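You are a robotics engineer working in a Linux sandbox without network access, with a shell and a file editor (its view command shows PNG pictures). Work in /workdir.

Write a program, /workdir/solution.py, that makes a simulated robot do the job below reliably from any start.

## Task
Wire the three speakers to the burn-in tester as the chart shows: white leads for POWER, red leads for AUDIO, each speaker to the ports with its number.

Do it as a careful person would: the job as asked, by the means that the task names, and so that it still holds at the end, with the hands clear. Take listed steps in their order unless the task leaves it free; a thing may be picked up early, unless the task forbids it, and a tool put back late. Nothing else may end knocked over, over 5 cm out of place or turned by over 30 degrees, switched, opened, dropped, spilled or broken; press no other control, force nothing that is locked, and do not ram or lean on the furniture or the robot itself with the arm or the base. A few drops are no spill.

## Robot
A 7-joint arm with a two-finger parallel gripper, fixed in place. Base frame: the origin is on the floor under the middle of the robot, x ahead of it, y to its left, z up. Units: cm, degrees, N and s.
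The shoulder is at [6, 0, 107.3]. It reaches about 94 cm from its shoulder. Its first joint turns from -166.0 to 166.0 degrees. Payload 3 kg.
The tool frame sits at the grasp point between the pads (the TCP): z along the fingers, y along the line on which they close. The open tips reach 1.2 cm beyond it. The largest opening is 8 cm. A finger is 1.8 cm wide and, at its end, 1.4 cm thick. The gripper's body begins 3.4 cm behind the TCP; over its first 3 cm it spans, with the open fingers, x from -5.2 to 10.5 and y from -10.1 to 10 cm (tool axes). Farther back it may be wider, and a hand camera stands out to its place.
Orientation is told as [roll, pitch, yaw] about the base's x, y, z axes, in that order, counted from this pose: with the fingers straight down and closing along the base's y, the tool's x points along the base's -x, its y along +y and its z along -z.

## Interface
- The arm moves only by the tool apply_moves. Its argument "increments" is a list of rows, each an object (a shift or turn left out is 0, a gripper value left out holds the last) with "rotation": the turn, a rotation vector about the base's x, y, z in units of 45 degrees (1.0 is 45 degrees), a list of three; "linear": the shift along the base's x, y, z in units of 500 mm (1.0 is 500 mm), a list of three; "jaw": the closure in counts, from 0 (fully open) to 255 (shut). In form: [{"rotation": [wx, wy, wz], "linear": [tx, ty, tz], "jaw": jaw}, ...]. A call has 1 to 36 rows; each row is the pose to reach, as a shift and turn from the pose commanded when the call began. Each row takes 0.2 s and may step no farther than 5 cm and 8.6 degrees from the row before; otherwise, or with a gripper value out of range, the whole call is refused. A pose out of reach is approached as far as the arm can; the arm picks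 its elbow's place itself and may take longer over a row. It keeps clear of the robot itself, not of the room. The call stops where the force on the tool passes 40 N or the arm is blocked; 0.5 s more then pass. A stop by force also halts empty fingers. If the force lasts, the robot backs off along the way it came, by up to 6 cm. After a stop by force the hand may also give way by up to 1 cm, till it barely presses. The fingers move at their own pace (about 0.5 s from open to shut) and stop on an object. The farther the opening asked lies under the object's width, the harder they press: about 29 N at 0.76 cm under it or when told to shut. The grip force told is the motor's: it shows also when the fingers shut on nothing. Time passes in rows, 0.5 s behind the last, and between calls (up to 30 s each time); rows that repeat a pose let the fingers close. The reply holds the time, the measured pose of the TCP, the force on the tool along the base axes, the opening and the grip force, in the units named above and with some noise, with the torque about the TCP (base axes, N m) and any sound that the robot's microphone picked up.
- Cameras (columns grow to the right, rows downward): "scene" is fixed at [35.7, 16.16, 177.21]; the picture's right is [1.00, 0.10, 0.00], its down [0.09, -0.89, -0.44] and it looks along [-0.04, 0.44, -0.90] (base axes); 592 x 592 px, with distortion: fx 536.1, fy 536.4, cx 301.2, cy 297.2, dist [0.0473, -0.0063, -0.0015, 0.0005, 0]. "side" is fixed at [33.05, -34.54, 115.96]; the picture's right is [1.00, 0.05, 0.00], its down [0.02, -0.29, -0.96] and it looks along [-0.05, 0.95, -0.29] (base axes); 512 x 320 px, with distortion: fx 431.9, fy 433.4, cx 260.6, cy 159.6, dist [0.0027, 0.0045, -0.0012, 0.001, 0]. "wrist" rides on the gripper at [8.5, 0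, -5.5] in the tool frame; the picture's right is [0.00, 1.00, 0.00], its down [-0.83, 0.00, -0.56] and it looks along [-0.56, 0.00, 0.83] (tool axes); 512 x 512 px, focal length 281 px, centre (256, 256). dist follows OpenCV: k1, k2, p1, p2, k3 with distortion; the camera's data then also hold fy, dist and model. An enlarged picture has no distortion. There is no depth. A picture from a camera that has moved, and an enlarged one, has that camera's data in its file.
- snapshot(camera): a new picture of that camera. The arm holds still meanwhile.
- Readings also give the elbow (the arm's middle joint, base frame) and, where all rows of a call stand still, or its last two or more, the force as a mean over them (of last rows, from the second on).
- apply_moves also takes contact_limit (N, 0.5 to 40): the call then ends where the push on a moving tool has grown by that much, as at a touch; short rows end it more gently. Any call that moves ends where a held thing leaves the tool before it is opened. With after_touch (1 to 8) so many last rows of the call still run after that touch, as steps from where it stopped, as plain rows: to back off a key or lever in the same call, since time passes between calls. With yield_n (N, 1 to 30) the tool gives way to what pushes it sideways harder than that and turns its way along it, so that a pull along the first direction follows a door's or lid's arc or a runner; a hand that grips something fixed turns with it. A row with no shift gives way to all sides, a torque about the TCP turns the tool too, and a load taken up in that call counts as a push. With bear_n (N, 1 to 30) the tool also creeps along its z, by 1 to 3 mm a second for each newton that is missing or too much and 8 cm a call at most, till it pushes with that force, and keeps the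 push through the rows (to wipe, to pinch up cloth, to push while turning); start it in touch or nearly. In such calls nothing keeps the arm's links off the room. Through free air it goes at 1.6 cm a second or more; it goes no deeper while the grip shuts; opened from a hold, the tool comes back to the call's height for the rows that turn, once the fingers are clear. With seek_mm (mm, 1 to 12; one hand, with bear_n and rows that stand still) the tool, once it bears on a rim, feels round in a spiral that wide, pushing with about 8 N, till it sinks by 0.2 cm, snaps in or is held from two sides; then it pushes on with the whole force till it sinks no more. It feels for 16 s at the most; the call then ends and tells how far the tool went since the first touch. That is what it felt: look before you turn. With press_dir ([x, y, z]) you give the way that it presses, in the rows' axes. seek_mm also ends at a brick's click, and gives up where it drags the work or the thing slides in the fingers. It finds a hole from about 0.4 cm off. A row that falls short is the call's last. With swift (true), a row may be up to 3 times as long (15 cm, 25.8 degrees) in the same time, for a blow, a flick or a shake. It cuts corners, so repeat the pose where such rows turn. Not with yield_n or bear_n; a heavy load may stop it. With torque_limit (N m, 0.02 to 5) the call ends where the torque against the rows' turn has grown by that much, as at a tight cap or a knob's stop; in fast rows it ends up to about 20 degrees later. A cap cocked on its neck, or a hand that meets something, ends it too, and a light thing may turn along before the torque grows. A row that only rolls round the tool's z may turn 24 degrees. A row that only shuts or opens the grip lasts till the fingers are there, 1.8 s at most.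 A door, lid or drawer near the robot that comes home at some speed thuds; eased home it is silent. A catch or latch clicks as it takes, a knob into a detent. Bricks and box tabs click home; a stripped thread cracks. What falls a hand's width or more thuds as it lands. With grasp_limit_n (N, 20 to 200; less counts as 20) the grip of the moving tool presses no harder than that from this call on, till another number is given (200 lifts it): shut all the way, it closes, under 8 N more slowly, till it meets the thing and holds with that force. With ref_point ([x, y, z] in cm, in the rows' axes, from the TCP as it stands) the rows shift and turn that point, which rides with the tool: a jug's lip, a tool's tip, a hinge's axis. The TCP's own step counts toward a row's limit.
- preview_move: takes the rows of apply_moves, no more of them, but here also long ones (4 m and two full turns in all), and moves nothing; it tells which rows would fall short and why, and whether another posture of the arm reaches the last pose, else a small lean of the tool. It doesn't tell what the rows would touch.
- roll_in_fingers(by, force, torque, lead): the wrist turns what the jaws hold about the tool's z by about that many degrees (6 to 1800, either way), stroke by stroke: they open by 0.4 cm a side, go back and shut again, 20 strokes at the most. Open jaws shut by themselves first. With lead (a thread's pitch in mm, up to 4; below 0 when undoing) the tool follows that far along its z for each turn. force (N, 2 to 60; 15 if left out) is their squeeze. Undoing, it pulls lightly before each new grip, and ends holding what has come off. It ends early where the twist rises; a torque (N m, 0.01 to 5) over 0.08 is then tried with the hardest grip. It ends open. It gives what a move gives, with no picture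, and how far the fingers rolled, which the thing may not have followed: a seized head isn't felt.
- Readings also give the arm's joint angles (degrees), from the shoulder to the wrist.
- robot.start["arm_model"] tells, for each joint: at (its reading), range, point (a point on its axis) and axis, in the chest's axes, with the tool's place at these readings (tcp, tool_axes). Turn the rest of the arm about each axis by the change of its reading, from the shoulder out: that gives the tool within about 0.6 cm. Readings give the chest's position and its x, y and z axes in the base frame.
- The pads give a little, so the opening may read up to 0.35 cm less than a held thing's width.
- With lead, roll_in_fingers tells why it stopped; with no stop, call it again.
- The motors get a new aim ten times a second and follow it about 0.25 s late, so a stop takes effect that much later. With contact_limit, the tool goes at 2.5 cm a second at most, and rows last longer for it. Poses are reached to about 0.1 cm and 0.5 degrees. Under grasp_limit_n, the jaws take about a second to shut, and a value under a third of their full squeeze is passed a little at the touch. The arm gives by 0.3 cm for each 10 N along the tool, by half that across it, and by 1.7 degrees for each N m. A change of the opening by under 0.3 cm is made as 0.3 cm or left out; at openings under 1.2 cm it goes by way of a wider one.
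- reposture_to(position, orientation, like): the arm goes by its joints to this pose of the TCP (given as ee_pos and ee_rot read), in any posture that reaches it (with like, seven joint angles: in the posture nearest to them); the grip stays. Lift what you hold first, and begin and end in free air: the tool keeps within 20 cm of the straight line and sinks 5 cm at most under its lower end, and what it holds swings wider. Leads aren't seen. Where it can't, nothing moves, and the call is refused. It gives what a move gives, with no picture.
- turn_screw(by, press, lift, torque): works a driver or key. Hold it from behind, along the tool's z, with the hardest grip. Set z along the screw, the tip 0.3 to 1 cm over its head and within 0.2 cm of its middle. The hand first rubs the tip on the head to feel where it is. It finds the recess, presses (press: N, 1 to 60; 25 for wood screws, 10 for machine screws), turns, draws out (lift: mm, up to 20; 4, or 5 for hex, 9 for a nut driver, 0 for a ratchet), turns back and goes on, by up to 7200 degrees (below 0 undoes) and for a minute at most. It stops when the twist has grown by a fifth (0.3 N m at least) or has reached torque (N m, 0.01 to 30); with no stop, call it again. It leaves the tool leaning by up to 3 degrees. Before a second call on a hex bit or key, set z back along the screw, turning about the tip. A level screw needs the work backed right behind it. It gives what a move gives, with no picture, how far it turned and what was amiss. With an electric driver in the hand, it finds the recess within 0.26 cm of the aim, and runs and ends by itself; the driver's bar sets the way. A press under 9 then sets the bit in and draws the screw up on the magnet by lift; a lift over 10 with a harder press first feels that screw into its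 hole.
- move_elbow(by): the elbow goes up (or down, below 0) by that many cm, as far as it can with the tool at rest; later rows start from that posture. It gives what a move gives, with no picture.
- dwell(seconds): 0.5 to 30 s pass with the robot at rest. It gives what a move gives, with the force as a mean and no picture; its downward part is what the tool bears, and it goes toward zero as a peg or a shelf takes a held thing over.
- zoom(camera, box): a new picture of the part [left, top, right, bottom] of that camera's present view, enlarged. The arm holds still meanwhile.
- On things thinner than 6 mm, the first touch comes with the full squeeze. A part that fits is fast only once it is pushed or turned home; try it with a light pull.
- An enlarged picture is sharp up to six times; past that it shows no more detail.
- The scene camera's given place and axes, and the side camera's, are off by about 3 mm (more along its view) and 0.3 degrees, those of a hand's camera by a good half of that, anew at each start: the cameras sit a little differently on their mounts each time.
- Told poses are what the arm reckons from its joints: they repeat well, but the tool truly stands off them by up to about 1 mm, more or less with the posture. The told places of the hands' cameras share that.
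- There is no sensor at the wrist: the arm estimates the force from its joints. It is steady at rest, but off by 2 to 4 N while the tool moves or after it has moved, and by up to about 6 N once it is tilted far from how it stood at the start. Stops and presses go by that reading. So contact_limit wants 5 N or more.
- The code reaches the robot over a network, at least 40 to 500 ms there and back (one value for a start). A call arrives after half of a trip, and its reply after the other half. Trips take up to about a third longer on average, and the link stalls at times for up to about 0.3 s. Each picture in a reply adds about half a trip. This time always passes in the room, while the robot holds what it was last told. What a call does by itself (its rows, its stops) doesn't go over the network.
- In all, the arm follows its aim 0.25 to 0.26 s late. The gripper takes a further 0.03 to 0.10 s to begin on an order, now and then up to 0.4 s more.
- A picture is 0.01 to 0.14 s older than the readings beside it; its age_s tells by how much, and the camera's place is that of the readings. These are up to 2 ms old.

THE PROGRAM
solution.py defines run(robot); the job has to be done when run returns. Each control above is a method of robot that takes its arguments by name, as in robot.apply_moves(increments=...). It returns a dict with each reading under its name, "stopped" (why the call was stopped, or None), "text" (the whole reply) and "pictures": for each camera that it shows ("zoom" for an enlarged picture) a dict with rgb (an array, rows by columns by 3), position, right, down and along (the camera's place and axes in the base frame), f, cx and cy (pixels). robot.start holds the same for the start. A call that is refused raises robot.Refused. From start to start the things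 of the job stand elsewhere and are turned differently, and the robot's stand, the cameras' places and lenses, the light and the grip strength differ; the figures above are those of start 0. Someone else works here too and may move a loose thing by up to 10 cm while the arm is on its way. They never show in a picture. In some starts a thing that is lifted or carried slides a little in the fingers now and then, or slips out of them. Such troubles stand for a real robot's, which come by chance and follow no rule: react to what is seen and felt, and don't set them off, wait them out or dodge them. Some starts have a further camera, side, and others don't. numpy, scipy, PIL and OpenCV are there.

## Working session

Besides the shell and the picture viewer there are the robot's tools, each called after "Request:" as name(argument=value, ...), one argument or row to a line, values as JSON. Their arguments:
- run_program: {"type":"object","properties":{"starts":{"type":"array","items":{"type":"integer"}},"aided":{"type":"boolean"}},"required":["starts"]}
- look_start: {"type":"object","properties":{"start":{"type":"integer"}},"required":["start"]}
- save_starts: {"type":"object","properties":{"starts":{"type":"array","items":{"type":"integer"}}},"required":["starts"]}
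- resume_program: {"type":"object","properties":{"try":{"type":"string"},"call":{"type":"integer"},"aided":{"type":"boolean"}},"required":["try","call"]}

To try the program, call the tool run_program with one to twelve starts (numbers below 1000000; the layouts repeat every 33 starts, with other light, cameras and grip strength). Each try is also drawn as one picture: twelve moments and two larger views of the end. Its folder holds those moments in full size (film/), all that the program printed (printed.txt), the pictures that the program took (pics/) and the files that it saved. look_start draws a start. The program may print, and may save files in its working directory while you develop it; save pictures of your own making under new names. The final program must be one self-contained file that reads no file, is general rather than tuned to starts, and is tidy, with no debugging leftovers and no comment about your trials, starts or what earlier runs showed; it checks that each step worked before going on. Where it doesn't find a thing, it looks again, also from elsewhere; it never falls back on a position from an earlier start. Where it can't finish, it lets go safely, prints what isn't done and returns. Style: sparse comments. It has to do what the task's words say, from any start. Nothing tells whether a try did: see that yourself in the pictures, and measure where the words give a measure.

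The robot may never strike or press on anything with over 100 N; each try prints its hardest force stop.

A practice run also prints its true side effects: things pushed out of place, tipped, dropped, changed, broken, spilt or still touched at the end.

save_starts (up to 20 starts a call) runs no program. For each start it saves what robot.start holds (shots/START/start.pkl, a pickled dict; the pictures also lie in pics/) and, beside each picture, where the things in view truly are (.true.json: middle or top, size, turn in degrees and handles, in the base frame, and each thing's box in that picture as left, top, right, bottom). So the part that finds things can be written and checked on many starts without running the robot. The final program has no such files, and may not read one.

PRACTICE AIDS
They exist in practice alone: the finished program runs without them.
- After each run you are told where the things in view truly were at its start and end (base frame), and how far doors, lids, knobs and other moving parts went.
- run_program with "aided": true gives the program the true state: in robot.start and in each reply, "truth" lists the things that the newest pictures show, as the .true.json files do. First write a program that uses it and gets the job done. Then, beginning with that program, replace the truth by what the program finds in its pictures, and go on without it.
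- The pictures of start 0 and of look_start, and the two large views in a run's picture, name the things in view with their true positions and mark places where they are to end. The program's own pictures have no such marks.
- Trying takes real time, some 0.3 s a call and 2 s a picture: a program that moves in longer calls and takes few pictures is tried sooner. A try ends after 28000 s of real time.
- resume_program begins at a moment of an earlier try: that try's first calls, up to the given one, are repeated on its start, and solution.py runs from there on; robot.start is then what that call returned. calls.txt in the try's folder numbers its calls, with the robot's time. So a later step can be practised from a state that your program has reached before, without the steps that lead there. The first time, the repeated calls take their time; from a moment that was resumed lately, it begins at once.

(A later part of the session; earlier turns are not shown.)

```bash
cd /workdir; cat src/30_tester.py src/40_leads.py
```

```text
# ---------------------------------------------------------------- the tester
# Its frame: x to the right along its face, y into it, z up from the mat.

BUTTONS, BUTTON_SPAN = vec(-1.7, 2.6, 15.3), 22.4


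def find_buttons(view, level):
    """The tester's origin and yaw from the speakers' row of three orange buttons at about this level, or None."""
    hsv = cv2.cvtColor(view.rgb, cv2.COLOR_RGB2HSV)
    _, _, stats, centres = cv2.connectedComponentsWithStats(cv2.inRange(hsv, (8, 140, 110), (19, 255, 255)))
    blobs = [i for i in np.argsort(-stats[:, 4])[:25] if i and stats[i, 4] > 8]
    best = None
    for a, b, c in itertools.permutations([view.hit(centres[i], 2, level) for i in blobs], 3):
        span, right = np.linalg.norm(a - c), unit(c - a)
        miss = abs(span - BUTTON_SPAN) / 2 + np.linalg.norm(a + c - 2 * b)
        inward = np.cross(Z, right)
        if miss < 2.5 and (best is None or miss < best[0]) and inward @ b > 0:
            middle = view.p + (b - view.p) * BUTTON_SPAN / span
            best = miss, middle - np.c_[right, inward, Z] @ BUTTONS, np.degrees(np.arctan2(right[1], right[0]))
    return best and best[1:]


HOLE = {"wide": (1.3, 0.55), "slim": (0.95, 0.38), "red": (0.45, 0.45)}
LOW, HIGH = 3.1, 9.9
TESTER_PORTS = [("wide", vec(x, 0, LOW)) for x in (-13.1, -8.5, -3.9)] + [("red", vec(x, 0, LOW)) for x in (3.9, 8.5, 13.1)]
GROUPS = {"white": (0, 1, 2), "red": (5, 4, 3)}  # the ports in the order in which they are filled
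SPEAKERS = (-11.2, 0.0, 11.2)
TESTER_OUTLINE = np.array([(s * x, y, z) for s in (1, -1) for x, y, z in
                           ((17.2, 0, 0), (19.7, 4, 0), (17.2, 0, 6), (16.5, 0, 17), (17, 14, 17))])


def plug_kind(side, index):
    return "red" if index in GROUPS["red"] else "wide" if side == "tester" else "slim"


def find_hole(view, kind, guess, reach):
    """The middle of a port on the face's plane near the guess, and how well it matches."""
    step, rim = 0.02, 0.06
    half = vec(*HOLE[kind]) / 2 + rim
    span = np.round((half + 0.14) / step) * step
    xz = np.abs(grid(0 * X, X, Z, (-span[0], span[0]), (-span[1], span[1]), step)[..., ::2])
    outside = np.linalg.norm(xz, axis=2) - half[0] if kind == "red" else (xz - half).max(2)
    pattern = np.clip(outside / 0.04 + 0.5, 0, 1).astype(np.float32)
    wide = span + reach
    red = view.sample(grid(guess, X, Z, (-wide[0], wide[0]), (-wide[1], wide[1]), step))[..., 0].astype(np.float32)
    label = np.percentile(red, 75)
    _, score, _, at = cv2.minMaxLoc(cv2.matchTemplate(np.clip(red, 0.6 * label, 0.92 * label), pattern, cv2.TM_CCOEFF_NORMED))
    return guess + vec(at[0] * step - reach, 0, at[1] * step - reach), score


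def fit_tester(views):
    """Shift and yaw of the tester against the working frame, from its six ports."""
    sights = []
    for view, (kind, port) in itertools.product(views, TESTER_PORTS):
        if view.shows(port, 45):
            place, score = find_hole(view, kind, port, 1.0)
            if score > 0.75:
                sights.append((view, port, view.pixel(place)))
    if len({port[0] for _, port, _ in sights}) < 4:
        raise Trouble("the tester's ports are not in sight")
    fit = least_squares(lambda x: np.concatenate([v.pixel(x[:3] + turn(2, x[3]) @ port) - uv for v, port, uv in sights]),
                        np.zeros(4), loss="soft_l1")
    return fit.x[:3], fit.x[3], np.median(np.abs(fit.fun))


# ---------------------------------------------------------------- seeing the leads

BODY, NECK, CABLE = 2.6, 1.0, 26.0
WIDTH = {"wide": 1.6, "slim": 1.2, "red": 1.04, "on edge": 0.9}
THICK = {"wide": 0.9, "slim": 0.8, "red": 1.04}
TIP = {"wide": 0.9, "slim": 0.65, "red": 1.4, "on edge": 0.8}
COLOUR = {"wide": "white", "slim": "white", "red": "red", "on edge": "white"}
GRIPPED = {"wide": 1.52, "slim": 1.15, "red": 0.87}


def blur(image, sigma):
    return cv2.GaussianBlur(image.astype(np.float32), (0, 0), sigma)


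def ramp(value, zero, one):
    return np.clip((value - zero) / (one - zero), 0, 1).astype(np.float32)


def disc(radius):
    return cv2.getStructuringElement(cv2.MORPH_ELLIPSE, (2 * int(radius) + 1,) * 2)


def direction(heading):
    a = np.radians(heading)
    return np.stack([-np.sin(a), np.cos(a)], -1)


def heading_of(d):
    return np.degrees(np.arctan2(-d[..., 0], d[..., 1]))


def placed(at, heading, local):
    """Points given as (ahead, to the left) of poses on the mat."""
    d = direction(heading)[..., None, :]
    return np.asarray(at)[..., None, :] + local[:, :1] * d + local[:, 1:] * d[..., ::-1] * vec(-1, 1)


def raised(xy, z):
    return np.concatenate([xy, np.full(np.shape(xy)[:-1] + (1,), z)], -1)


def resample(line, step):
    along = np.r_[0, np.cumsum(np.linalg.norm(np.diff(line, axis=0), axis=1))]
    marks = np.arange(0, along[-1], step)
    return np.c_[np.interp(marks, along, line[:, 0]), np.interp(marks, along, line[:, 1])]


def patch(along, across):
    return np.array(list(itertools.product(along, across)), float)


class Plug:
    """A plug on the mat; at is the middle of its body."""

    def __init__(self, kind, at, heading, score=0.0):
        self.kind, self.at, self.heading, self.score = kind, np.asarray(at, float), float(wrap(heading)), score

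    def point(self, forward):
        return self.at + forward * direction(self.heading)

    def same_as(self, other, distance, angle):
        return np.linalg.norm(self.at - other.at) < distance and abs(wrap(self.heading - other.heading)) < angle


class Map:
    """Pictures from one place, laid out on the mat, with how white and how red each spot is."""

    def __init__(self, views, span_x, span_y, step, mat_edge=None, level=0.45):
        self.corner, self.step, self.eye, self.level = vec(span_x[0], span_y[0]), step, views[0].p, level
        points = grid(level * Z, X, Y, span_x, span_y, step)
        self.x, self.y = points[..., 0], points[..., 1]
        self.rgb, mat = np.zeros(points.shape, np.float32), np.ones(points.shape, np.float32)
        self.seen = np.zeros(self.x.shape, bool)
        for view in views:
            rgb, inside = view.sample(points).astype(np.float32), view.shows(points, 1)
            self.rgb[inside], mat[inside] = rgb[inside], self.mat_colour(rgb, inside)[inside]
            self.seen |= inside
        r, g, b = blur(self.rgb, 0.04 / step).transpose(2, 0, 1) + 1
        self.bare = (r / b < 1.3 * mat[..., 0] / mat[..., 2]) & self.seen
        self.mat_edge = self.find_edges() if mat_edge is None else mat_edge
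        self.shade = {"white": (g / mat[..., 1] - 1) / (np.minimum(2.0, 250 / mat[..., 1]) - 1), "red": (r - g) / mat[..., 1]}
        self.shade["white"] *= ramp(r / b, 0.6, 0.8)
        rim = self.y[:, 0] < self.mat_edge[1] + 0.1
        if rim.any():
            usual = np.median(b[rim & (self.y[:, 0] > self.mat_edge[1] - 1.6)], axis=0) if (rim & (self.y[:, 0] > self.mat_edge[1] - 1.6)).any() else b[0]
            usual = ndimage.median_filter(usual, int(7 / step), mode="mirror")
            self.shade["white"][rim] = (b[rim] - usual) / np.maximum(np.minimum(0.3 * usual, 252 - usual), 12)
        self.ink = {"white": ramp(self.shade["white"], 0.2, 0.7), "red": ramp((r - g) / (r + g), 0.12, 0.4)}
        away = (abs(self.x) < 17.2) & (self.y > 0)
        if self.eye[2] > 25:
            outline = cv2.convexHull(self.cell(self.seen_at(TESTER_OUTLINE)).astype(np.int32))
            away |= cv2.fillConvexPoly(np.zeros(self.x.shape, np.uint8), outline, 1) > 0
        away |= ~self.seen | (self.x < self.mat_edge[0] + 0.15) | (self.y < self.mat_edge[1] - 1.9)
        solid = ~self.bare & ~away & (self.y > self.mat_edge[1])
        self.solid = cv2.morphologyEx(solid.astype(np.uint8), cv2.MORPH_OPEN, disc(2.0 / step))
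        away |= cv2.dilate(self.solid, np.ones((int(0.9 / step),) * 2, np.uint8)) > 0
        for colour in self.ink:
            self.ink[colour][away] = 0
            self.shade[colour] = np.where(away, 0, np.maximum(self.shade[colour], 0)).astype(np.float32)
        self.hidden = away.astype(np.float32)
        self.leads = np.maximum(self.ink["white"], self.ink["red"])

    def mat_colour(self, rgb, inside):
        """The colour of the bare mat about each spot."""
        blue = (inside & (rgb[..., 2] > 1.4 * rgb[..., 0]) & (rgb[..., 2] > 50)).astype(np.float32)
        size = np.maximum((vec(*blue.shape[::-1]) * self.step * 2).astype(int), 2)
        weight, total = (blur(cv2.resize(a, size, interpolation=cv2.INTER_AREA), 4) for a in (blue, rgb * blue[..., None]))
        mean = (rgb * blue[..., None]).sum((0, 1)) / max(blue.sum(), 1) + 1
        return cv2.resize(((total + 1e-3 * mean) / (weight[..., None] + 1e-3)).astype(np.float32), blue.shape[::-1])

    def find_edges(self):
        rows = self.bare[:, (self.x[0] > -30) & (self.x[0] < 40)].mean(1) > 0.3
        cols = self.bare[(self.y[:, 0] > -20) & (self.y[:, 0] < 0)].mean(0) > 0.3
        return vec(self.x[0, cols.argmax()], self.y[rows.argmax(), 0])

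    def seen_at(self, points):
        """Where points in space show in the map."""
        return (self.eye + (points - self.eye) * (self.eye[2] - self.level) / (self.eye[2] - points[..., 2:]))[..., :2]

    def cell(self, xy):
        return (xy - self.corner) / self.step

    def read(self, image, xy):
        c = self.cell(xy)
        return ndimage.map_coordinates(image, [c[..., 1], c[..., 0]], order=1, mode="constant")

    def plug_score(self, kind, at, heading):
        ink, half, tip = self.ink[COLOUR[kind]], WIDTH[kind] / 2, BODY / 2 + TIP[kind]

        def mean(along, across):
            return self.read(ink, placed(at, heading, patch(along, across))).mean(-1)
        length = np.linspace(-1.05, 1.05, 5)
        flanks = np.stack([mean(length, [s * (half + 0.3)]) for s in (1, -1)])
        shoulders = np.stack([mean([-2.0, -2.4], [s * max(half - 0.1, 0.55)]) for s in (1, -1)])
        beyond = mean([1.75, 2.2] if kind == "red" else [tip + 0.35, tip + 0.8], [-0.25, 0, 0.25])
        return (mean(length, [0.14 - half, half - 0.14]) + 0.5 * mean(length, [0]) + 0.5 * mean([-1.7, -2.1, -2.5, -2.9], [0]) - 1
                - 0.3 * flanks.min(0) - 0.2 * flanks.mean(0) - 0.2 * shoulders.min(0) - 0.1 * shoulders.mean(0) - 0.35 * beyond
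                - 0.12 * (kind == "on edge"))

    def polish(self, kind, at, heading):
        moves = np.array(list(itertools.product((0, -1, 1), repeat=3)))
        for size in (0.2, 0.2, 0.1, 0.1, 0.05):
            ats, headings = at + size * moves[:, :2], heading + 25 * size * moves[:, 2]
            scores = self.plug_score(kind, ats, headings)
            near = np.exp((scores - scores.max()) / 0.02)
            at, heading = near @ ats / near.sum(), near @ headings / near.sum()
        return Plug(kind, at, heading, float(self.plug_score(kind, at[None], vec(heading))[0]))

    def plugs(self, kinds):
        """The plugs of these kinds, all of one colour, the clearest first."""
        every = max(1, int(round(0.24 / self.step)))
        thick = blur(self.ink[COLOUR[kinds[0]]], 0.3 / self.step)[::every, ::every] > 0.66
        ats = np.c_[self.x[::every, ::every][thick], self.y[::every, ::every][thick]]
        headings, found = np.arange(0, 360, 12.0), []
        for kind in kinds if len(ats) else ():
            scores = self.plug_score(kind, ats[:, None], headings[None])
            for _ in range(14):
                i, j = np.unravel_index(scores.argmax(), scores.shape)
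                if scores[i, j] < 0.35:
                    break
                found.append(self.polish(kind, ats[i], headings[j]))
                scores[np.linalg.norm(ats - ats[i], axis=1) < 0.9] = 0
        kept = []
        for plug in sorted(found, key=lambda p: -p.score):
            axis = placed(plug.at, plug.heading, patch([-1, 0, 1], [0]))
            if plug.score > 0.5 and all(cKDTree(placed(k.at, k.heading, patch(np.linspace(-1.5, 1.3, 8), [0]))).query(axis)[0].min() > 0.7 for k in kept):
                kept.append(plug)
        return kept

    def breadth(self, plug):
        across = np.arange(-1.1, 1.11, 0.05)
        cuts = self.read(self.shade["white"], placed(plug.at, plug.heading, patch(np.linspace(-0.8, 0.8, 7), across)))
        cuts = cuts.reshape(7, -1)
        return float(np.median(ramp(cuts / max(np.percentile(cuts, 75), 0.1), 0.6, 0.9).sum(1)) * 0.05)

    def trace(self, colour, start, heading, ends):
        """Follows a cable for its whole length; gives its best course and the best one to each of the plugs."""
        pace, bends = 0.5, vec(0, -6, 6, -13, 13, -22, 22, -34, 34)
        cover = np.maximum(self.ink[colour], np.maximum(0.75 * self.leads, 0.7 * self.hidden))
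        fan = patch([0], [-0.3, -0.15, 0, 0.15, 0.3])
        at = np.repeat(placed(start, heading, fan), 5, 0)
        way = heading + np.tile(vec(-24, -12, 0, 12, 24), 5)
        cost, history, arrivals = np.zeros(25), [(at, None)], {}

        def course(n, i):
            points = []
            for places, parents in history[n::-1]:
                points.append(places[i])
                i = i if parents is None else parents[i]
            return np.array(points[::-1])
        for n in range(1, int((CABLE + 3.5) / pace)):
            parent = np.repeat(np.arange(len(at)), len(bends))
            bend = np.tile(bends, len(at))
            way = way[parent] + bend
            at = at[parent] + pace * direction(way)
            middle, left, right = self.read(self.shade[colour], placed(at, way, patch([0], [0, 0.26, -0.26]))).T
            ridge = ramp((middle - np.maximum(left, right)) / np.maximum(middle, 0.3), -0.15, 0.25)
            gap = 1 - self.read(cover, placed(at, way, patch([-0.25, 0], [0]))).mean(1)
            cost = cost[parent] + 2.5 * gap + 0.25 * (1 - ridge) + (bend / 20) ** 2
            order = np.argsort(cost)
            order = order[cost[order] < cost[order[0]] + 12]
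            key = np.round(np.c_[at / 0.18, way % 360 / 11]).astype(np.int64)[order] @ [10 ** 6, 10 ** 2, 1]
            keep = order[np.sort(np.unique(key, return_index=True)[1])[:400]]
            at, way, cost = at[keep], way[keep], cost[keep]
            history.append((at, parent[keep]))
            if n == int(CABLE / pace):
                loose_end = course(n, 0)
            for j, plug in enumerate(ends if n * pace > CABLE - 3.5 else ()):
                forward, aside = ((plug.point(-BODY / 2 - NECK) - at) @ np.c_[direction(plug.heading), direction(plug.heading + 90)]).T
                length = n * pace + forward
                total = (cost * CABLE / (n * pace) + (np.maximum(abs(length - CABLE) - 0.6, 0) / 0.6) ** 2 + (aside / 0.3) ** 2
                         + (wrap(way - plug.heading) / 35) ** 2 + 99 * (abs(forward) > 0.3))
                i = total.argmin()
                if total[i] < min(30, arrivals.get(j, (30,))[0]):
                    arrivals[j] = total[i], course(n, i), length[i]
        return loose_end, arrivals


def front_edge(view, plug):
    """How far the front of a plug's body lies ahead of where it was thought to be."""
    ahead, left = (np.r_[direction(plug.heading + a), 0] for a in (0, 90))
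    top = np.r_[plug.point(BODY / 2), THICK[plug.kind] - 0.03]
    strip = view.sample(grid(top, left, ahead, (-0.16, 0.16), (-1.0, 1.0), 0.02)).mean(1)
    tone = strip[:, 0] - strip[:, 1] if plug.kind == "red" else strip.sum(1)
    drop = -ndimage.gaussian_filter1d(tone, 1.5, order=1)
    first = np.argmax(drop > 0.4 * drop.max())
    return (first + drop[first:first + 6].argmax()) * 0.02 - 1.0


class End:
    """A free plug with its cable; the other end is in this port of the tester, or is the mate lying on the mat."""

    def __init__(self, colour, plug, cable, port=None, mate=None, margin=0.0):
        self.colour, self.plug, self.port, self.mate = colour, plug, port, mate
        self.line = np.array(([plug.at] if plug else []) + list(cable) + ([mate.at] if mate else []))
        self.margin, self.sure = margin, margin > 4
        self.loose = self.sure and port is None
        self.over = []  # the leads that cross this one, and how surely they lie on top

    def same_lead(self, other):
        return other is self or self.mate is not None and other.plug is self.mate

    def burden(self):
        """What speaks against lifting this lead: loose ones on top of it would be carried off."""
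        return sum(surely * (3 if other.port is not None else 14) for other, surely in self.over)


def crossings(a, b):
    a = resample(a, 0.1)
    apart = cKDTree(resample(b, 0.1)).query(a)[0]
    labels, count = ndimage.label(apart < 0.4)
    closest = [i for i, in ndimage.minimum_position(apart, labels, range(1, count + 1))] if count else []
    return [a[i] for i in closest if apart[i] < 0.1]


def dimming(view, end, other, at):
    """How much darker a cable is right beside another one, as it is where it passes under that one."""
    line = resample(end.line, 0.04)
    across = direction(heading_of(np.gradient(ndimage.gaussian_filter1d(line, 4, axis=0, mode="nearest"), axis=0)) + 90)
    apart = np.where(np.linalg.norm(line - at, axis=1) < 3, cKDTree(resample(other.line, 0.04)).query(line)[0], 9)
    cuts = raised(line[:, None] + across[:, None] * np.linspace(-0.08, 0.08, 5)[:, None], 0.45)
    tone = view.sample(cuts)[..., 0 if end.colour == "red" else 2].max(1) + 1.0
    beside = tone[(apart > 0.15) & (apart < 0.45)]
    return 1 - np.percentile(beside, 25) / np.percentile(tone[apart < 1.2], 75) if len(beside) else 0.0


def find_ends(survey, colour, ports, loose, plugged, last_seen):
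    """Pairs the plugs of one colour with the ports in use, and so many loose leads' plugs with each other."""
    seated = cKDTree(np.array([survey.seen_at(port - d * Y) for port in plugged for d in np.arange(0, 3, 0.3)] + [(99, 99)]))
    plugs = [plug for plug in survey.plugs(["wide", "slim", "on edge"] if colour == "white" else ["red"])
             if seated.query(plug.at)[0] > 0.9][:len(ports) + 2 * loose + 2]
    slimness = [ramp(survey.breadth(p), 1.55, 1.2) if colour == "white" else 0.0 for p in plugs]
    roots = [(survey.seen_at(TESTER_PORTS[i][1] - (BODY + NECK) * Y), 180.0) for i in ports]
    roots += [(p.point(-BODY / 2 - NECK), p.heading + 180) for p in plugs]
    traces = [survey.trace(colour, at, heading, plugs) for at, heading in roots]
    first = len(ports)

    def link(a, b):
        tries = [traces[a][1].get(b - first)] + [traces[b][1].get(a - first)] * (a >= first)
        cost = min([t[0] for t in tries if t], default=99)
        if colour == "white":
            cost += 4 * (1 - (slimness[b - first] if a < first else abs(slimness[a - first] - slimness[b - first])))
        before = last_seen.get(ports[a]) if a < first else None
        if before and before.same_as(plugs[b - first], 0.8, 12):
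            cost = min(cost, 20) - 6
        return cost

    def pairings(rest, spare):
        if not rest:
            yield 0.0, {}
            return
        a = rest[0]
        for cost, pairs in pairings(rest[1:], spare):
            yield cost + (20 if a < first else 3 + 10 * ramp(plugs[a - first].score, 0.5, 0.9)), pairs
        for b in rest[1:]:
            if b >= first and (a < first or spare) and link(a, b) < 30:
                for cost, pairs in pairings([n for n in rest[1:] if n != b], spare - (a >= first)):
                    yield cost + link(a, b), {a: b, b: a, **pairs}
    ranked = sorted(pairings(list(range(len(roots))), loose), key=lambda t: t[0])
    best, pairs = ranked[0]
    ends = []
    for a, plug in enumerate(plugs, first):
        b = pairs.get(a)
        margin = min([c for c, other in ranked if min(other.get(a, first), first) != min(pairs.get(a, first), first)] + [best + 30]) - best
        if b is None:
            if plug.score > 0.8:
                plug.kind = plug.kind if colour == "red" else "slim" if slimness[a - first] > 0.5 else "wide"
                ends.append(End(colour, plug, traces[a][0], margin=margin * (loose > 0 and all(p in pairs for p in range(first)))))
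            continue
        if a - first in traces[b][1]:
            cable = traces[b][1][a - first][1][::-1]
        else:
            cable = traces[a][0] if b < first else traces[a][1][b - first][1]
        if colour == "white":
            plug.kind = "slim" if b < first or survey.breadth(plug) < survey.breadth(plugs[b - first]) else "wide"
        ends.append(End(colour, plug, cable, ports[b] if b < first else None, None if b < first else plugs[b - first], margin))
    return ends + [End(colour, None, traces[a][0][::-1], ports[a]) for a in range(first) if a not in pairs]
```

```bash
cd /workdir; cat src/50_plan.py
```

```text
# ---------------------------------------------------------------- planning

HIGH_ABOVE, HOVER = 27.0, 12.0
PICK = {"tester": (32.0, 2.4), "speaker": (20.0, 2.0)}  # lean of the hand; grasp point behind the plug's front
PLUG_IN_LEAN = {"tester": 34.0, "speaker": 20.0}

HAND_POINTS = np.array(
    [(x, y, z) for x, z in ((-2.0, -3.4), (2.0, -3.4), (-2.8, -8), (2.8, -8)) for y in np.linspace(-10.3, 10.3, 15)]
    + [(x, y, z) for x, z in ((-5.3, -4.55), (-3.6, -4.55), (-5.3, -8.2), (7.55, -6.35), (9.7, -5.05), (11.1, -7.0), (5.5, -9))
       for y in (-1.3, 1.3)]
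    + [(5 * np.cos(a), 5 * np.sin(a), z) for a in np.arange(0, 6.2, np.pi / 4) for z in (-11, -18)]
    + [(x, s * y, z) for x in (-1, 1) for s in (-1, 1) for y, z in ((2.7, 1.2), (3.9, -2.3))])


def tip_height(lean):
    """Height of the TCP when the finger tips touch the mat."""
    a = np.radians(lean)
    return 1.2 * np.cos(a) + 0.85 * np.sin(a)


def nearer(xy):
    """The hand comes in high from the robot's side, which spares reach."""
    return vec(xy[0], min(xy[1], 0.75 * xy[1] - 5))


class Room:
    """Heights of what stands on the bench, with a margin round it."""
    CORNER, STEP = vec(-70, -70), 0.5

    def __init__(self, survey, plugged):
        x, y = self.CORNER[:, None, None] + self.STEP * np.mgrid[:240, :320][::-1]
        self.height = np.zeros(x.shape, np.float32)
        xy = np.stack([x, y], -1)
        solid = survey.read(survey.solid.astype(np.float32), xy) > 0.5
        red = survey.read(survey.rgb[..., 0] / (survey.rgb[..., 1] + 1), xy) > 1.6
        labels, count = ndimage.label(solid)
        for i in range(1, count + 1):
            self.height[labels == i] = 4.5 if red[labels == i].mean() > 0.5 else 10
        blocks = [(0, 19.8, 2, 10, 1.5), (0, 17.1, 0, 12, 6.2), (0, 16.6, 0, 8, 16.4), (0, 32, 11.5, 60, 70), (0, 99, 22, 60, 70),
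                  (75, 25.5, -26, 60, 12)] + [(p[0], 0.8, -4, 0, p[2] + 0.4) for p in plugged]
        for middle, half, near, far, top in blocks:
            self.height = np.maximum(self.height, top * ((abs(x - middle) <= half) & (y >= near) & (y <= far)))
        self.height = cv2.dilate(self.height.astype(np.float32), disc(1))
        self.height[self.height > 0] += 0.3

    def top(self, xy):
        i = np.clip(np.round((xy - self.CORNER) / self.STEP).astype(int), 0, np.array(self.height.shape[::-1]) - 1)
        return self.height[i[..., 1], i[..., 0]]

    def hits(self, p, r):
        points = p[..., None, :] + HAND_POINTS @ np.swapaxes(r, -1, -2)
        top = self.top(points[..., :2])
        return ((top > 0) & (points[..., 2] < top)).any(-1)

    def blocks(self, stops):
        path = [stops[0]] + [pose for a, b in zip(stops, stops[1:]) for pose in between(*a, *b, 1.5, 4)]
        return self.hits(np.array([p for p, _ in path]), np.array([r for _, r in path])).any()


def grasp_pose(at, heading, side):
    lean, back = PICK[side]
    return raised(at + (BODY / 2 - back) * direction(heading), tip_height(lean)), hand(heading, lean)


def tip_rise(view, p, r, kind, side):
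    """How far a held plug's tip stands above where it would if it lay level, from how its ends show between the fingers."""
    lean, back = PICK[side]
    axes, floor = r @ hand(0, lean).T, tip_height(lean)

    def outline(x, y, z, outward):
        start = p + axes @ vec(x, y, z - floor)
        strip = view.sample(grid(start, axes[:, 0], outward * axes[:, 2], (-0.05, 0.05), (-0.55, 0.6), 0.01)).mean(1)
        tone = strip[:, 0] - strip[:, 1] if kind == "red" else strip.mean(1)
        dark = np.argmax(tone < tone.min() + max(14, 0.3 * (np.median(tone[:15]) - tone.min())))
        if dark >= 3 and ndimage.gaussian_filter1d(tone, 1.5, order=1)[max(0, dark - 4):dark + 2].min() < -2:
            return outward * (dark * 0.01 - 0.55)
    front = outline(0, back, THICK[kind], 1)
    if front is None or abs(front) > 0.34:
        raise Trouble("the plug has shifted in the fingers")
    corners = [outline(s * (WIDTH[kind] / 2 - 0.27), back - BODY, 0, -1) for s in (1, -1) if kind != "red"]
    rear = max([c for c in corners if c is not None and abs(c - front) < 0.3], default=None)
    note('inhand', kind, front, rear)
    front -= 0.04
    rear = min(0.5 * front, 0.06 - 0.7 * front) if rear is None else rear - 0.08
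    if kind == "wide" and rear - front > 0.045:  # nose down: the front hides behind the rear
        front = min(front, 0.0)
    return front + (front - rear) * TIP[kind] / BODY


def crowding(survey, plug):
    """How much of other leads lies on or by a plug, where the fingers would come down."""
    half = WIDTH[plug.kind] / 2
    fingers = patch(np.arange(-1.9, 0.3, 0.1), [s * (half + d) for s in (1, -1) for d in np.arange(0.45, 2.0, 0.1)])
    flanks = patch(np.arange(0.3, 1.3 + TIP[plug.kind], 0.1), [s * (half + d) for s in (1, -1) for d in (0.45, 0.6)])
    other = survey.ink["white" if plug.kind == "red" else "red"]
    on_top = survey.read(other, placed(plug.at, plug.heading, patch(np.arange(-2, 1.0, 0.1), np.arange(-half, half, 0.1))))
    beside = survey.read(survey.leads, placed(plug.at, plug.heading, np.r_[fingers, flanks]))
    return ((beside > 0.6).sum() + (on_top > 0.6).sum()) * 0.01


def show_pose(port, side):
    """Holding a plug up to the camera, with a speaker's black face behind it."""
    speaker = min(SPEAKERS, key=lambda x: abs(x - port[0]))
    return vec(speaker + np.copysign(2.5, port[0] - speaker), -7.0, 13.9 if side == "tester" else 15.3), hand(0, PLUG_IN_LEAN[side])


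# For each of the tester's ports: where a hanging lead is let down, so that the six free ends fan out.
LAYING = np.array([(-33, -7), (-30, -11.3), (-24, -15.6), (23, -14.5), (30, -10.5), (35, -6)])


CARRYING = ((34, 0), (15, 0), (0, 0), (45, 40))  # lean and outward turn of the hand up there, to suit the arm's reach


def laying_stops(index, lean, outward):
    x, y = LAYING[index]
    side = np.sign(x)
    heading = -side * max(outward, 15 * (index == 0))
    return [(vec(x, y, 34), hand(heading, lean)), (vec(x - 2 * side, y, 26), hand(-side * outward, lean)),
            (vec(x - 12 * side, 0.5 * y - 4, 17), hand(0, (lean + PLUG_IN_LEAN["tester"]) / 2))]


def laid_course(index):
    """About where the lead of a port comes to lie."""
    x, (far, y) = TESTER_PORTS[index][1][0], LAYING[index]
    return resample(np.array([(x, -3), (1.05 * x, -12), (0.7 * x + 0.3 * far, 0.4 * y - 15), (0.97 * far, y - 7)]), 0.5)


class Job:
    """Taking one plug to one port."""

    def __init__(self, end, side, index, port):
        self.end, self.side, self.index, self.port = end, side, index, port
        self.posture, self.carrying = None, CARRYING[0]

    def stops(self, plug):
        """From above the plug, down to it, and on to showing it to the camera."""
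        p, r = grasp_pose(plug.at, plug.heading, self.side)
        lean, clear = PLUG_IN_LEAN[self.side], min(p[1], -12.5)
        stops = [(raised(nearer(p), HIGH_ABOVE), r), (raised(p[:2], HOVER), r), (p, r), (p + 2.5 * Z, r)]
        if p[1] > clear + 1:
            stops.append((vec(p[0], clear, 6.5), r))
        if self.side == "tester":
            lean = self.carrying[0]
            stops.append((vec(p[0], clear, 22), hand(plug.heading, min(lean, PICK[self.side][0]))))
            rest = laying_stops(self.index, *self.carrying)
            stops.append((vec(0.6 * p[0] + 0.4 * rest[0][0][0], clear, 32), hand(plug.heading / 2, lean)))
        else:
            rest = [(vec(np.clip(p[0], self.port[0] - 8, self.port[0] + 8), max(clear, -15.0), 12), hand(0, lean))]
            stops.append(((stops[-1][0] + rest[0][0]) / 2 + 2 * Z, hand(plug.heading / 2, lean)))
        return stops + rest + [show_pose(self.port, self.side)]

    def plan(self, arm, room, plug):
        """The strain on the arm; infinite if the hand would hit something."""
        best = np.inf, None, CARRYING[0]
        for self.carrying in CARRYING if self.side == "tester" else CARRYING[:1]:
            stops = self.stops(plug)
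            if best[0] < 12 or room.blocks(stops[:-1]):
                continue
            r = stops[-1][1]
            stops += [(self.port + vec(0, -6, 0), r), (self.port + vec(0, -2, 1), r), (vec(self.port[0], -10, HIGH_ABOVE), r)]
            strain, posture = arm.best_posture(stops)
            if strain < best[0] - 3:
                best = strain, posture, self.carrying
        strain, self.posture, self.carrying = best
        return strain


def wrist_place(arm, p, r):
    """Where the wrist is, from the shoulder."""
    return p - Kinematics.HAND[2] * r[..., 2] - (arm.kin.shoulder - arm.origin) @ arm.axes


def stretch(arm, p, r):
    """How far the arm has to reach at the least, from its shoulder to its wrist joint."""
    x, y, z = np.moveaxis((wrist_place(arm, p, r)[..., None, :] @ r)[..., 0, :], -1, 0)
    return np.hypot(np.hypot(x, y) + Kinematics.HAND[0], z)


class Goodness:
    """How far a plug's pose lies inside (above 0) or outside the poses from which it can be taken, in cm."""

    def __init__(self, arm, room, survey, side):
        self.corner, self.step = vec(-46, -34, -180), vec(1.5, 1.5, 10)
        x, y, heading = self.corner[:, None, None, None] + self.step[:, None, None, None] * np.mgrid[:66, :31, :36]
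        p, r = grasp_pose(np.stack([x, y], -1), heading, side)
        bearing = heading - heading_of(wrist_place(arm, p, r))
        reach = stretch(arm, p, r)
        good = (~room.hits(p, r) & (reach < 66.5) & (bearing > 4 * np.maximum(0, 42 - reach) - 125) & (abs(heading) < 140)
                & (x > survey.mat_edge[0] + 2) & (y > survey.mat_edge[1]))
        depth = [ndimage.distance_transform_edt(m, sampling=(1.5, 1.5, 1.2)) for m in (good, ~good)]
        self.depth = depth[0] - depth[1]

    def __call__(self, at, heading):
        index = (np.concatenate([at, wrap(heading)[..., None]], -1) - self.corner) / self.step
        return ndimage.map_coordinates(self.depth, np.moveaxis(index, -1, 0), order=1, mode="nearest")


def resting_shapes(port):
    """Natural ways for a loose lead to lie, or one that comes from this port: points 1 cm apart, from the plug back."""
    if port is None:
        x, y, heading = np.mgrid[-20:31:2.5, -21:-7:2, -120:121:15].reshape(3, -1)
        return placed(np.c_[x, y], heading, patch(-np.arange(31), [0]))
    bend, middle = np.mgrid[-140:141:14, 7:20:2].reshape(2, -1, 1)
    courses = 180 + bend * ramp(np.arange(28), middle - 7, middle + 7)
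    return (root(port) + np.cumsum(direction(courses), 1))[:, ::-1]


def root(port):
    return TESTER_PORTS[port][1][:2] - (0, BODY + NECK)


class Hold:
    """A grip on a lead, so many cm from a plug; the course is the cable's way toward that plug once it is gripped."""

    def __init__(self, cost, link, at, course, flip, lean, gap):
        self.cost, self.link, self.at, self.course, self.flip, self.lean, self.gap = cost, link, at, course, flip, lean, gap

    def pose(self, xy, height=0.0, swing=0.0, roll=0.0):
        course = self.course + swing
        rolled = turn(2, course) @ turn(1, roll) @ turn(2, -course)
        return raised(xy, tip_height(self.lean) + height), rolled @ hand(course + self.flip, self.lean)

    def release(self, xy, swing, twist):
        """Letting go on the mat, or from a rolled hand as low as its body allows."""
        return self.pose(xy, 6.8 * bool(twist), swing, twist)


class Shift:
    """Lifting a lead and laying it down in a new shape, in which its plug can be taken."""

    def __init__(self, cost, end, hold, shape, swing, roots, outcome, twist):
        self.cost, self.end, self.hold, self.tied, self.outcome, self.posture = cost, end, hold, bool(roots), outcome, None
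        self.twist = twist
        at, goal, length = hold.at, shape[hold.link], len(shape) - hold.link
        clear = vec(at[0], min(at[1], -12.5))
        if roots:
            lift, anchor = min(8, length / 3.5), np.mean(roots, 0)
            way = [(at, 2.5, 0), ((at + clear) / 2, lift, 0), ((clear + goal) / 2, lift, swing / 2), (goal, lift, swing)]
            way = [(anchor + (xy - anchor) * min(1, 0.85 * length / np.linalg.norm(xy - anchor)), z, s) for xy, z, s in way]
        else:
            tail, ahead = shape[-1], unit(goal - shape[-1])
            way = [(at, 2.5, 0), (clear, 5, 0), (clear, 0.7 * length, 0), ((clear + tail + 7 * ahead) / 2, length + 1, swing / 2)]
            way += [(tail + d * ahead, z, swing) for d, z in ((7, length + 1), (9, length - 6), (0.62 * length, 0.5 * length))]
        way = [(nearer(at), HIGH_ABOVE, 0), (at, HOVER, 0), (at, 0, 0)] + way + [(goal, 8 if twist else 2.5, swing, twist / 2)]
        self.stops = [hold.pose(*stop) for stop in way] + [hold.release(goal, swing, twist), hold.pose(goal, HOVER + 6 * bool(twist), swing)]


def raking_stops(at):
    """Shut fingers come down between the tester and a lead at its foot, and draw that lead out."""
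    r = hand(0, PLUG_IN_LEAN["tester"])
    p = vec(at[0], min(at[1] + 1.1, -2.2), tip_height(PLUG_IN_LEAN["tester"]))
    return [(p + vec(0, y, z), r) for y, z in ((-7, HIGH_ABOVE), (-1.5, 5), (0, 0), (-1, 0), (-9, 0), (-8.5, 3))]


class ShiftPlanner:
    """Finds shifts of one lead, which may come from any of these ports, or is loose if there are none."""

    def __init__(self, arm, room, survey, goodness, ends, end, ports):
        self.arm, self.room, self.survey, self.end, self.roots = arm, room, survey, end, [root(port) for port in ports]
        strangers = [e for e in ends if not end.same_lead(e)]
        lines = [np.concatenate([[(99, 99)]] + [resample(e.line, 0.2) for e in group])
                 for group in (strangers, [e for e in strangers if not e.loose])]
        self.others, self.tied_others = cKDTree(np.r_[self.other_ink(), lines[0]]), cKDTree(lines[1])
        self.shapes = shapes = np.concatenate([resting_shapes(port) for port in ports or [None]])
        self.headings = heading_of(shapes[:, 0] - shapes[:, 2])
        self.depth, self.space = goodness(shapes[:, 0], self.headings), self.others.query(shapes)[0]
        plugs = cKDTree([e.plug.at for e in strangers if e.plug] + [(99, 99)])
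        self.clutter = (0.06 * (self.space < 1).sum(1) + 0.3 * (plugs.query(shapes)[0] < 2.5).sum(1)
                        + np.maximum(0, survey.mat_edge + (2.5 if ports else 4.5) - shapes).sum((1, 2))
                        + (room.top(shapes[:, :26 if ports else None]) > 0).sum(1))

    def other_ink(self):
        survey = self.survey
        inked = np.c_[survey.x[::2, ::2].ravel(), survey.y[::2, ::2].ravel()][survey.leads[::2, ::2].ravel() > 0.6]
        inked = inked[cKDTree(resample(self.end.line, 0.2)).query(inked)[0] > 0.45]
        for plug in filter(None, (self.end.plug, self.end.mate)):
            local = (inked - plug.at) @ np.c_[direction(plug.heading), direction(plug.heading + 90)]
            inked = inked[(abs(local[:, 0] - 0.3) > 2.7) | (abs(local[:, 1]) > WIDTH[plug.kind] / 2 + 0.35)]
        return inked

    def holds(self, chain, plug, failures):
        courses = np.unwrap(heading_of(chain[:-1] - chain[1:])[::-1] % 360, period=360)[::-1]
        for link in [0] * (plug is not None) + [4, 5, 6, 7, 8, 10, 12, 14, 16, 18]:
            if link > len(chain) - 9:
                break
            at, course = chain[link], courses[max(link - 1, 0):link + 1].mean()
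            if link and self.survey.read(self.survey.leads, at[None])[0] < 0.5 or at[1] < self.survey.mat_edge[1] - 1.5:
                continue
            found, tried = [], sum(np.linalg.norm(at - f) < 2.5 for f in failures)
            for askew, spare in itertools.product((0, 25, -25, 45, -45, 62, -62)[:7 if link else 5], (2.2, 1.1)):
                gap = (0.4 if link else WIDTH[plug.kind]) + spare + 1.8 * np.tan(np.radians(abs(askew)))
                feet = placed(at, course + askew, patch((-0.8, 0, 0.8), np.linspace(-gap / 2 - 1.3, gap / 2 + 1.3, 17)))
                cost = (0.3 * link + (askew / 28) ** 2 - 0.2 * spare + 3 * tried + 6 * (self.others.query(feet)[0].min() < 0.3)
                        + 30 * (self.tied_others.query(feet)[0].min() < 0.4))
                for flip, lean in itertools.product((0, 180), (0, 15, 30)):
                    hold = Hold(cost + lean / 20, link, at, course + askew, flip, lean, gap)
                    if not self.room.hits(*hold.pose(at)) and stretch(self.arm, *hold.pose(at)) < 71:
                        found.append(hold)
            for flip in (0, 180):
                best = {(h.course, h.lean): h for h in sorted(found, key=lambda h: -h.cost) if h.flip == flip}
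                yield from sorted(best.values(), key=lambda h: h.cost)[:2]

    def layings(self, hold, toll=0.0, far_end=False, twist=0.0):
        """A few good ways to lay the lead down from this hold."""
        shapes = self.shapes[:, ::-1] if far_end else self.shapes
        doubt, goals = 2.5 * far_end + 0.2 * hold.link, shapes[:, hold.link]
        course = heading_of(shapes[:, max(hold.link - 1, 0)] - shapes[:, hold.link + 1])
        swings = course % 360 - hold.course if self.roots else wrap(course - hold.course)
        cost = (toll + hold.cost + 2.5 * far_end + self.clutter + np.maximum(0, 3.5 + doubt - self.depth) + abs(swings) / 80
                + 1.5 * np.maximum(0, 4 + doubt / 2 - self.space[:, :3].min(1)) + 0.03 * np.linalg.norm(goals - hold.at, axis=1))
        for place in self.roots:
            cost += 99 * (np.linalg.norm(goals - place, axis=1) > 0.89 * (28 - hold.link))
            cost += abs(heading_of(place - goals) - heading_of(place - hold.at)) / 20 / len(self.roots)
        best = np.argsort(cost)[:400]
        pose = hold.release(goals[best], swings[best], twist)
        best = best[~self.room.hits(*pose) & (stretch(self.arm, *pose) < 69) & (cost[best] < 90)]
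        varied = np.r_[np.unique(self.headings[best] // 40, return_index=True)[1], 3, 10]
        return [Shift(cost[i], self.end, hold, shapes[i], swings[i], self.roots, Plug("red", self.shapes[i, 0], self.headings[i]), twist)
                for i in best[np.unique(varied[varied < len(best)])]]

    def options(self, failures, toll):
        chain = resample(self.end.line, 1.0)
        found = [shift for hold in self.holds(chain, self.end.plug, failures) for shift in self.layings(hold, toll)]
        if self.end.mate and not self.roots:
            found += [shift for hold in self.holds(chain[::-1], self.end.mate, failures) for shift in self.layings(hold, toll, True)]
        return found

    def untwistings(self, twist):
        holds = self.holds(resample(self.end.line, 1.0), self.end.plug, [])
        return [shift for hold in holds if not hold.link and not hold.lean for shift in self.layings(hold, twist=twist)]
```

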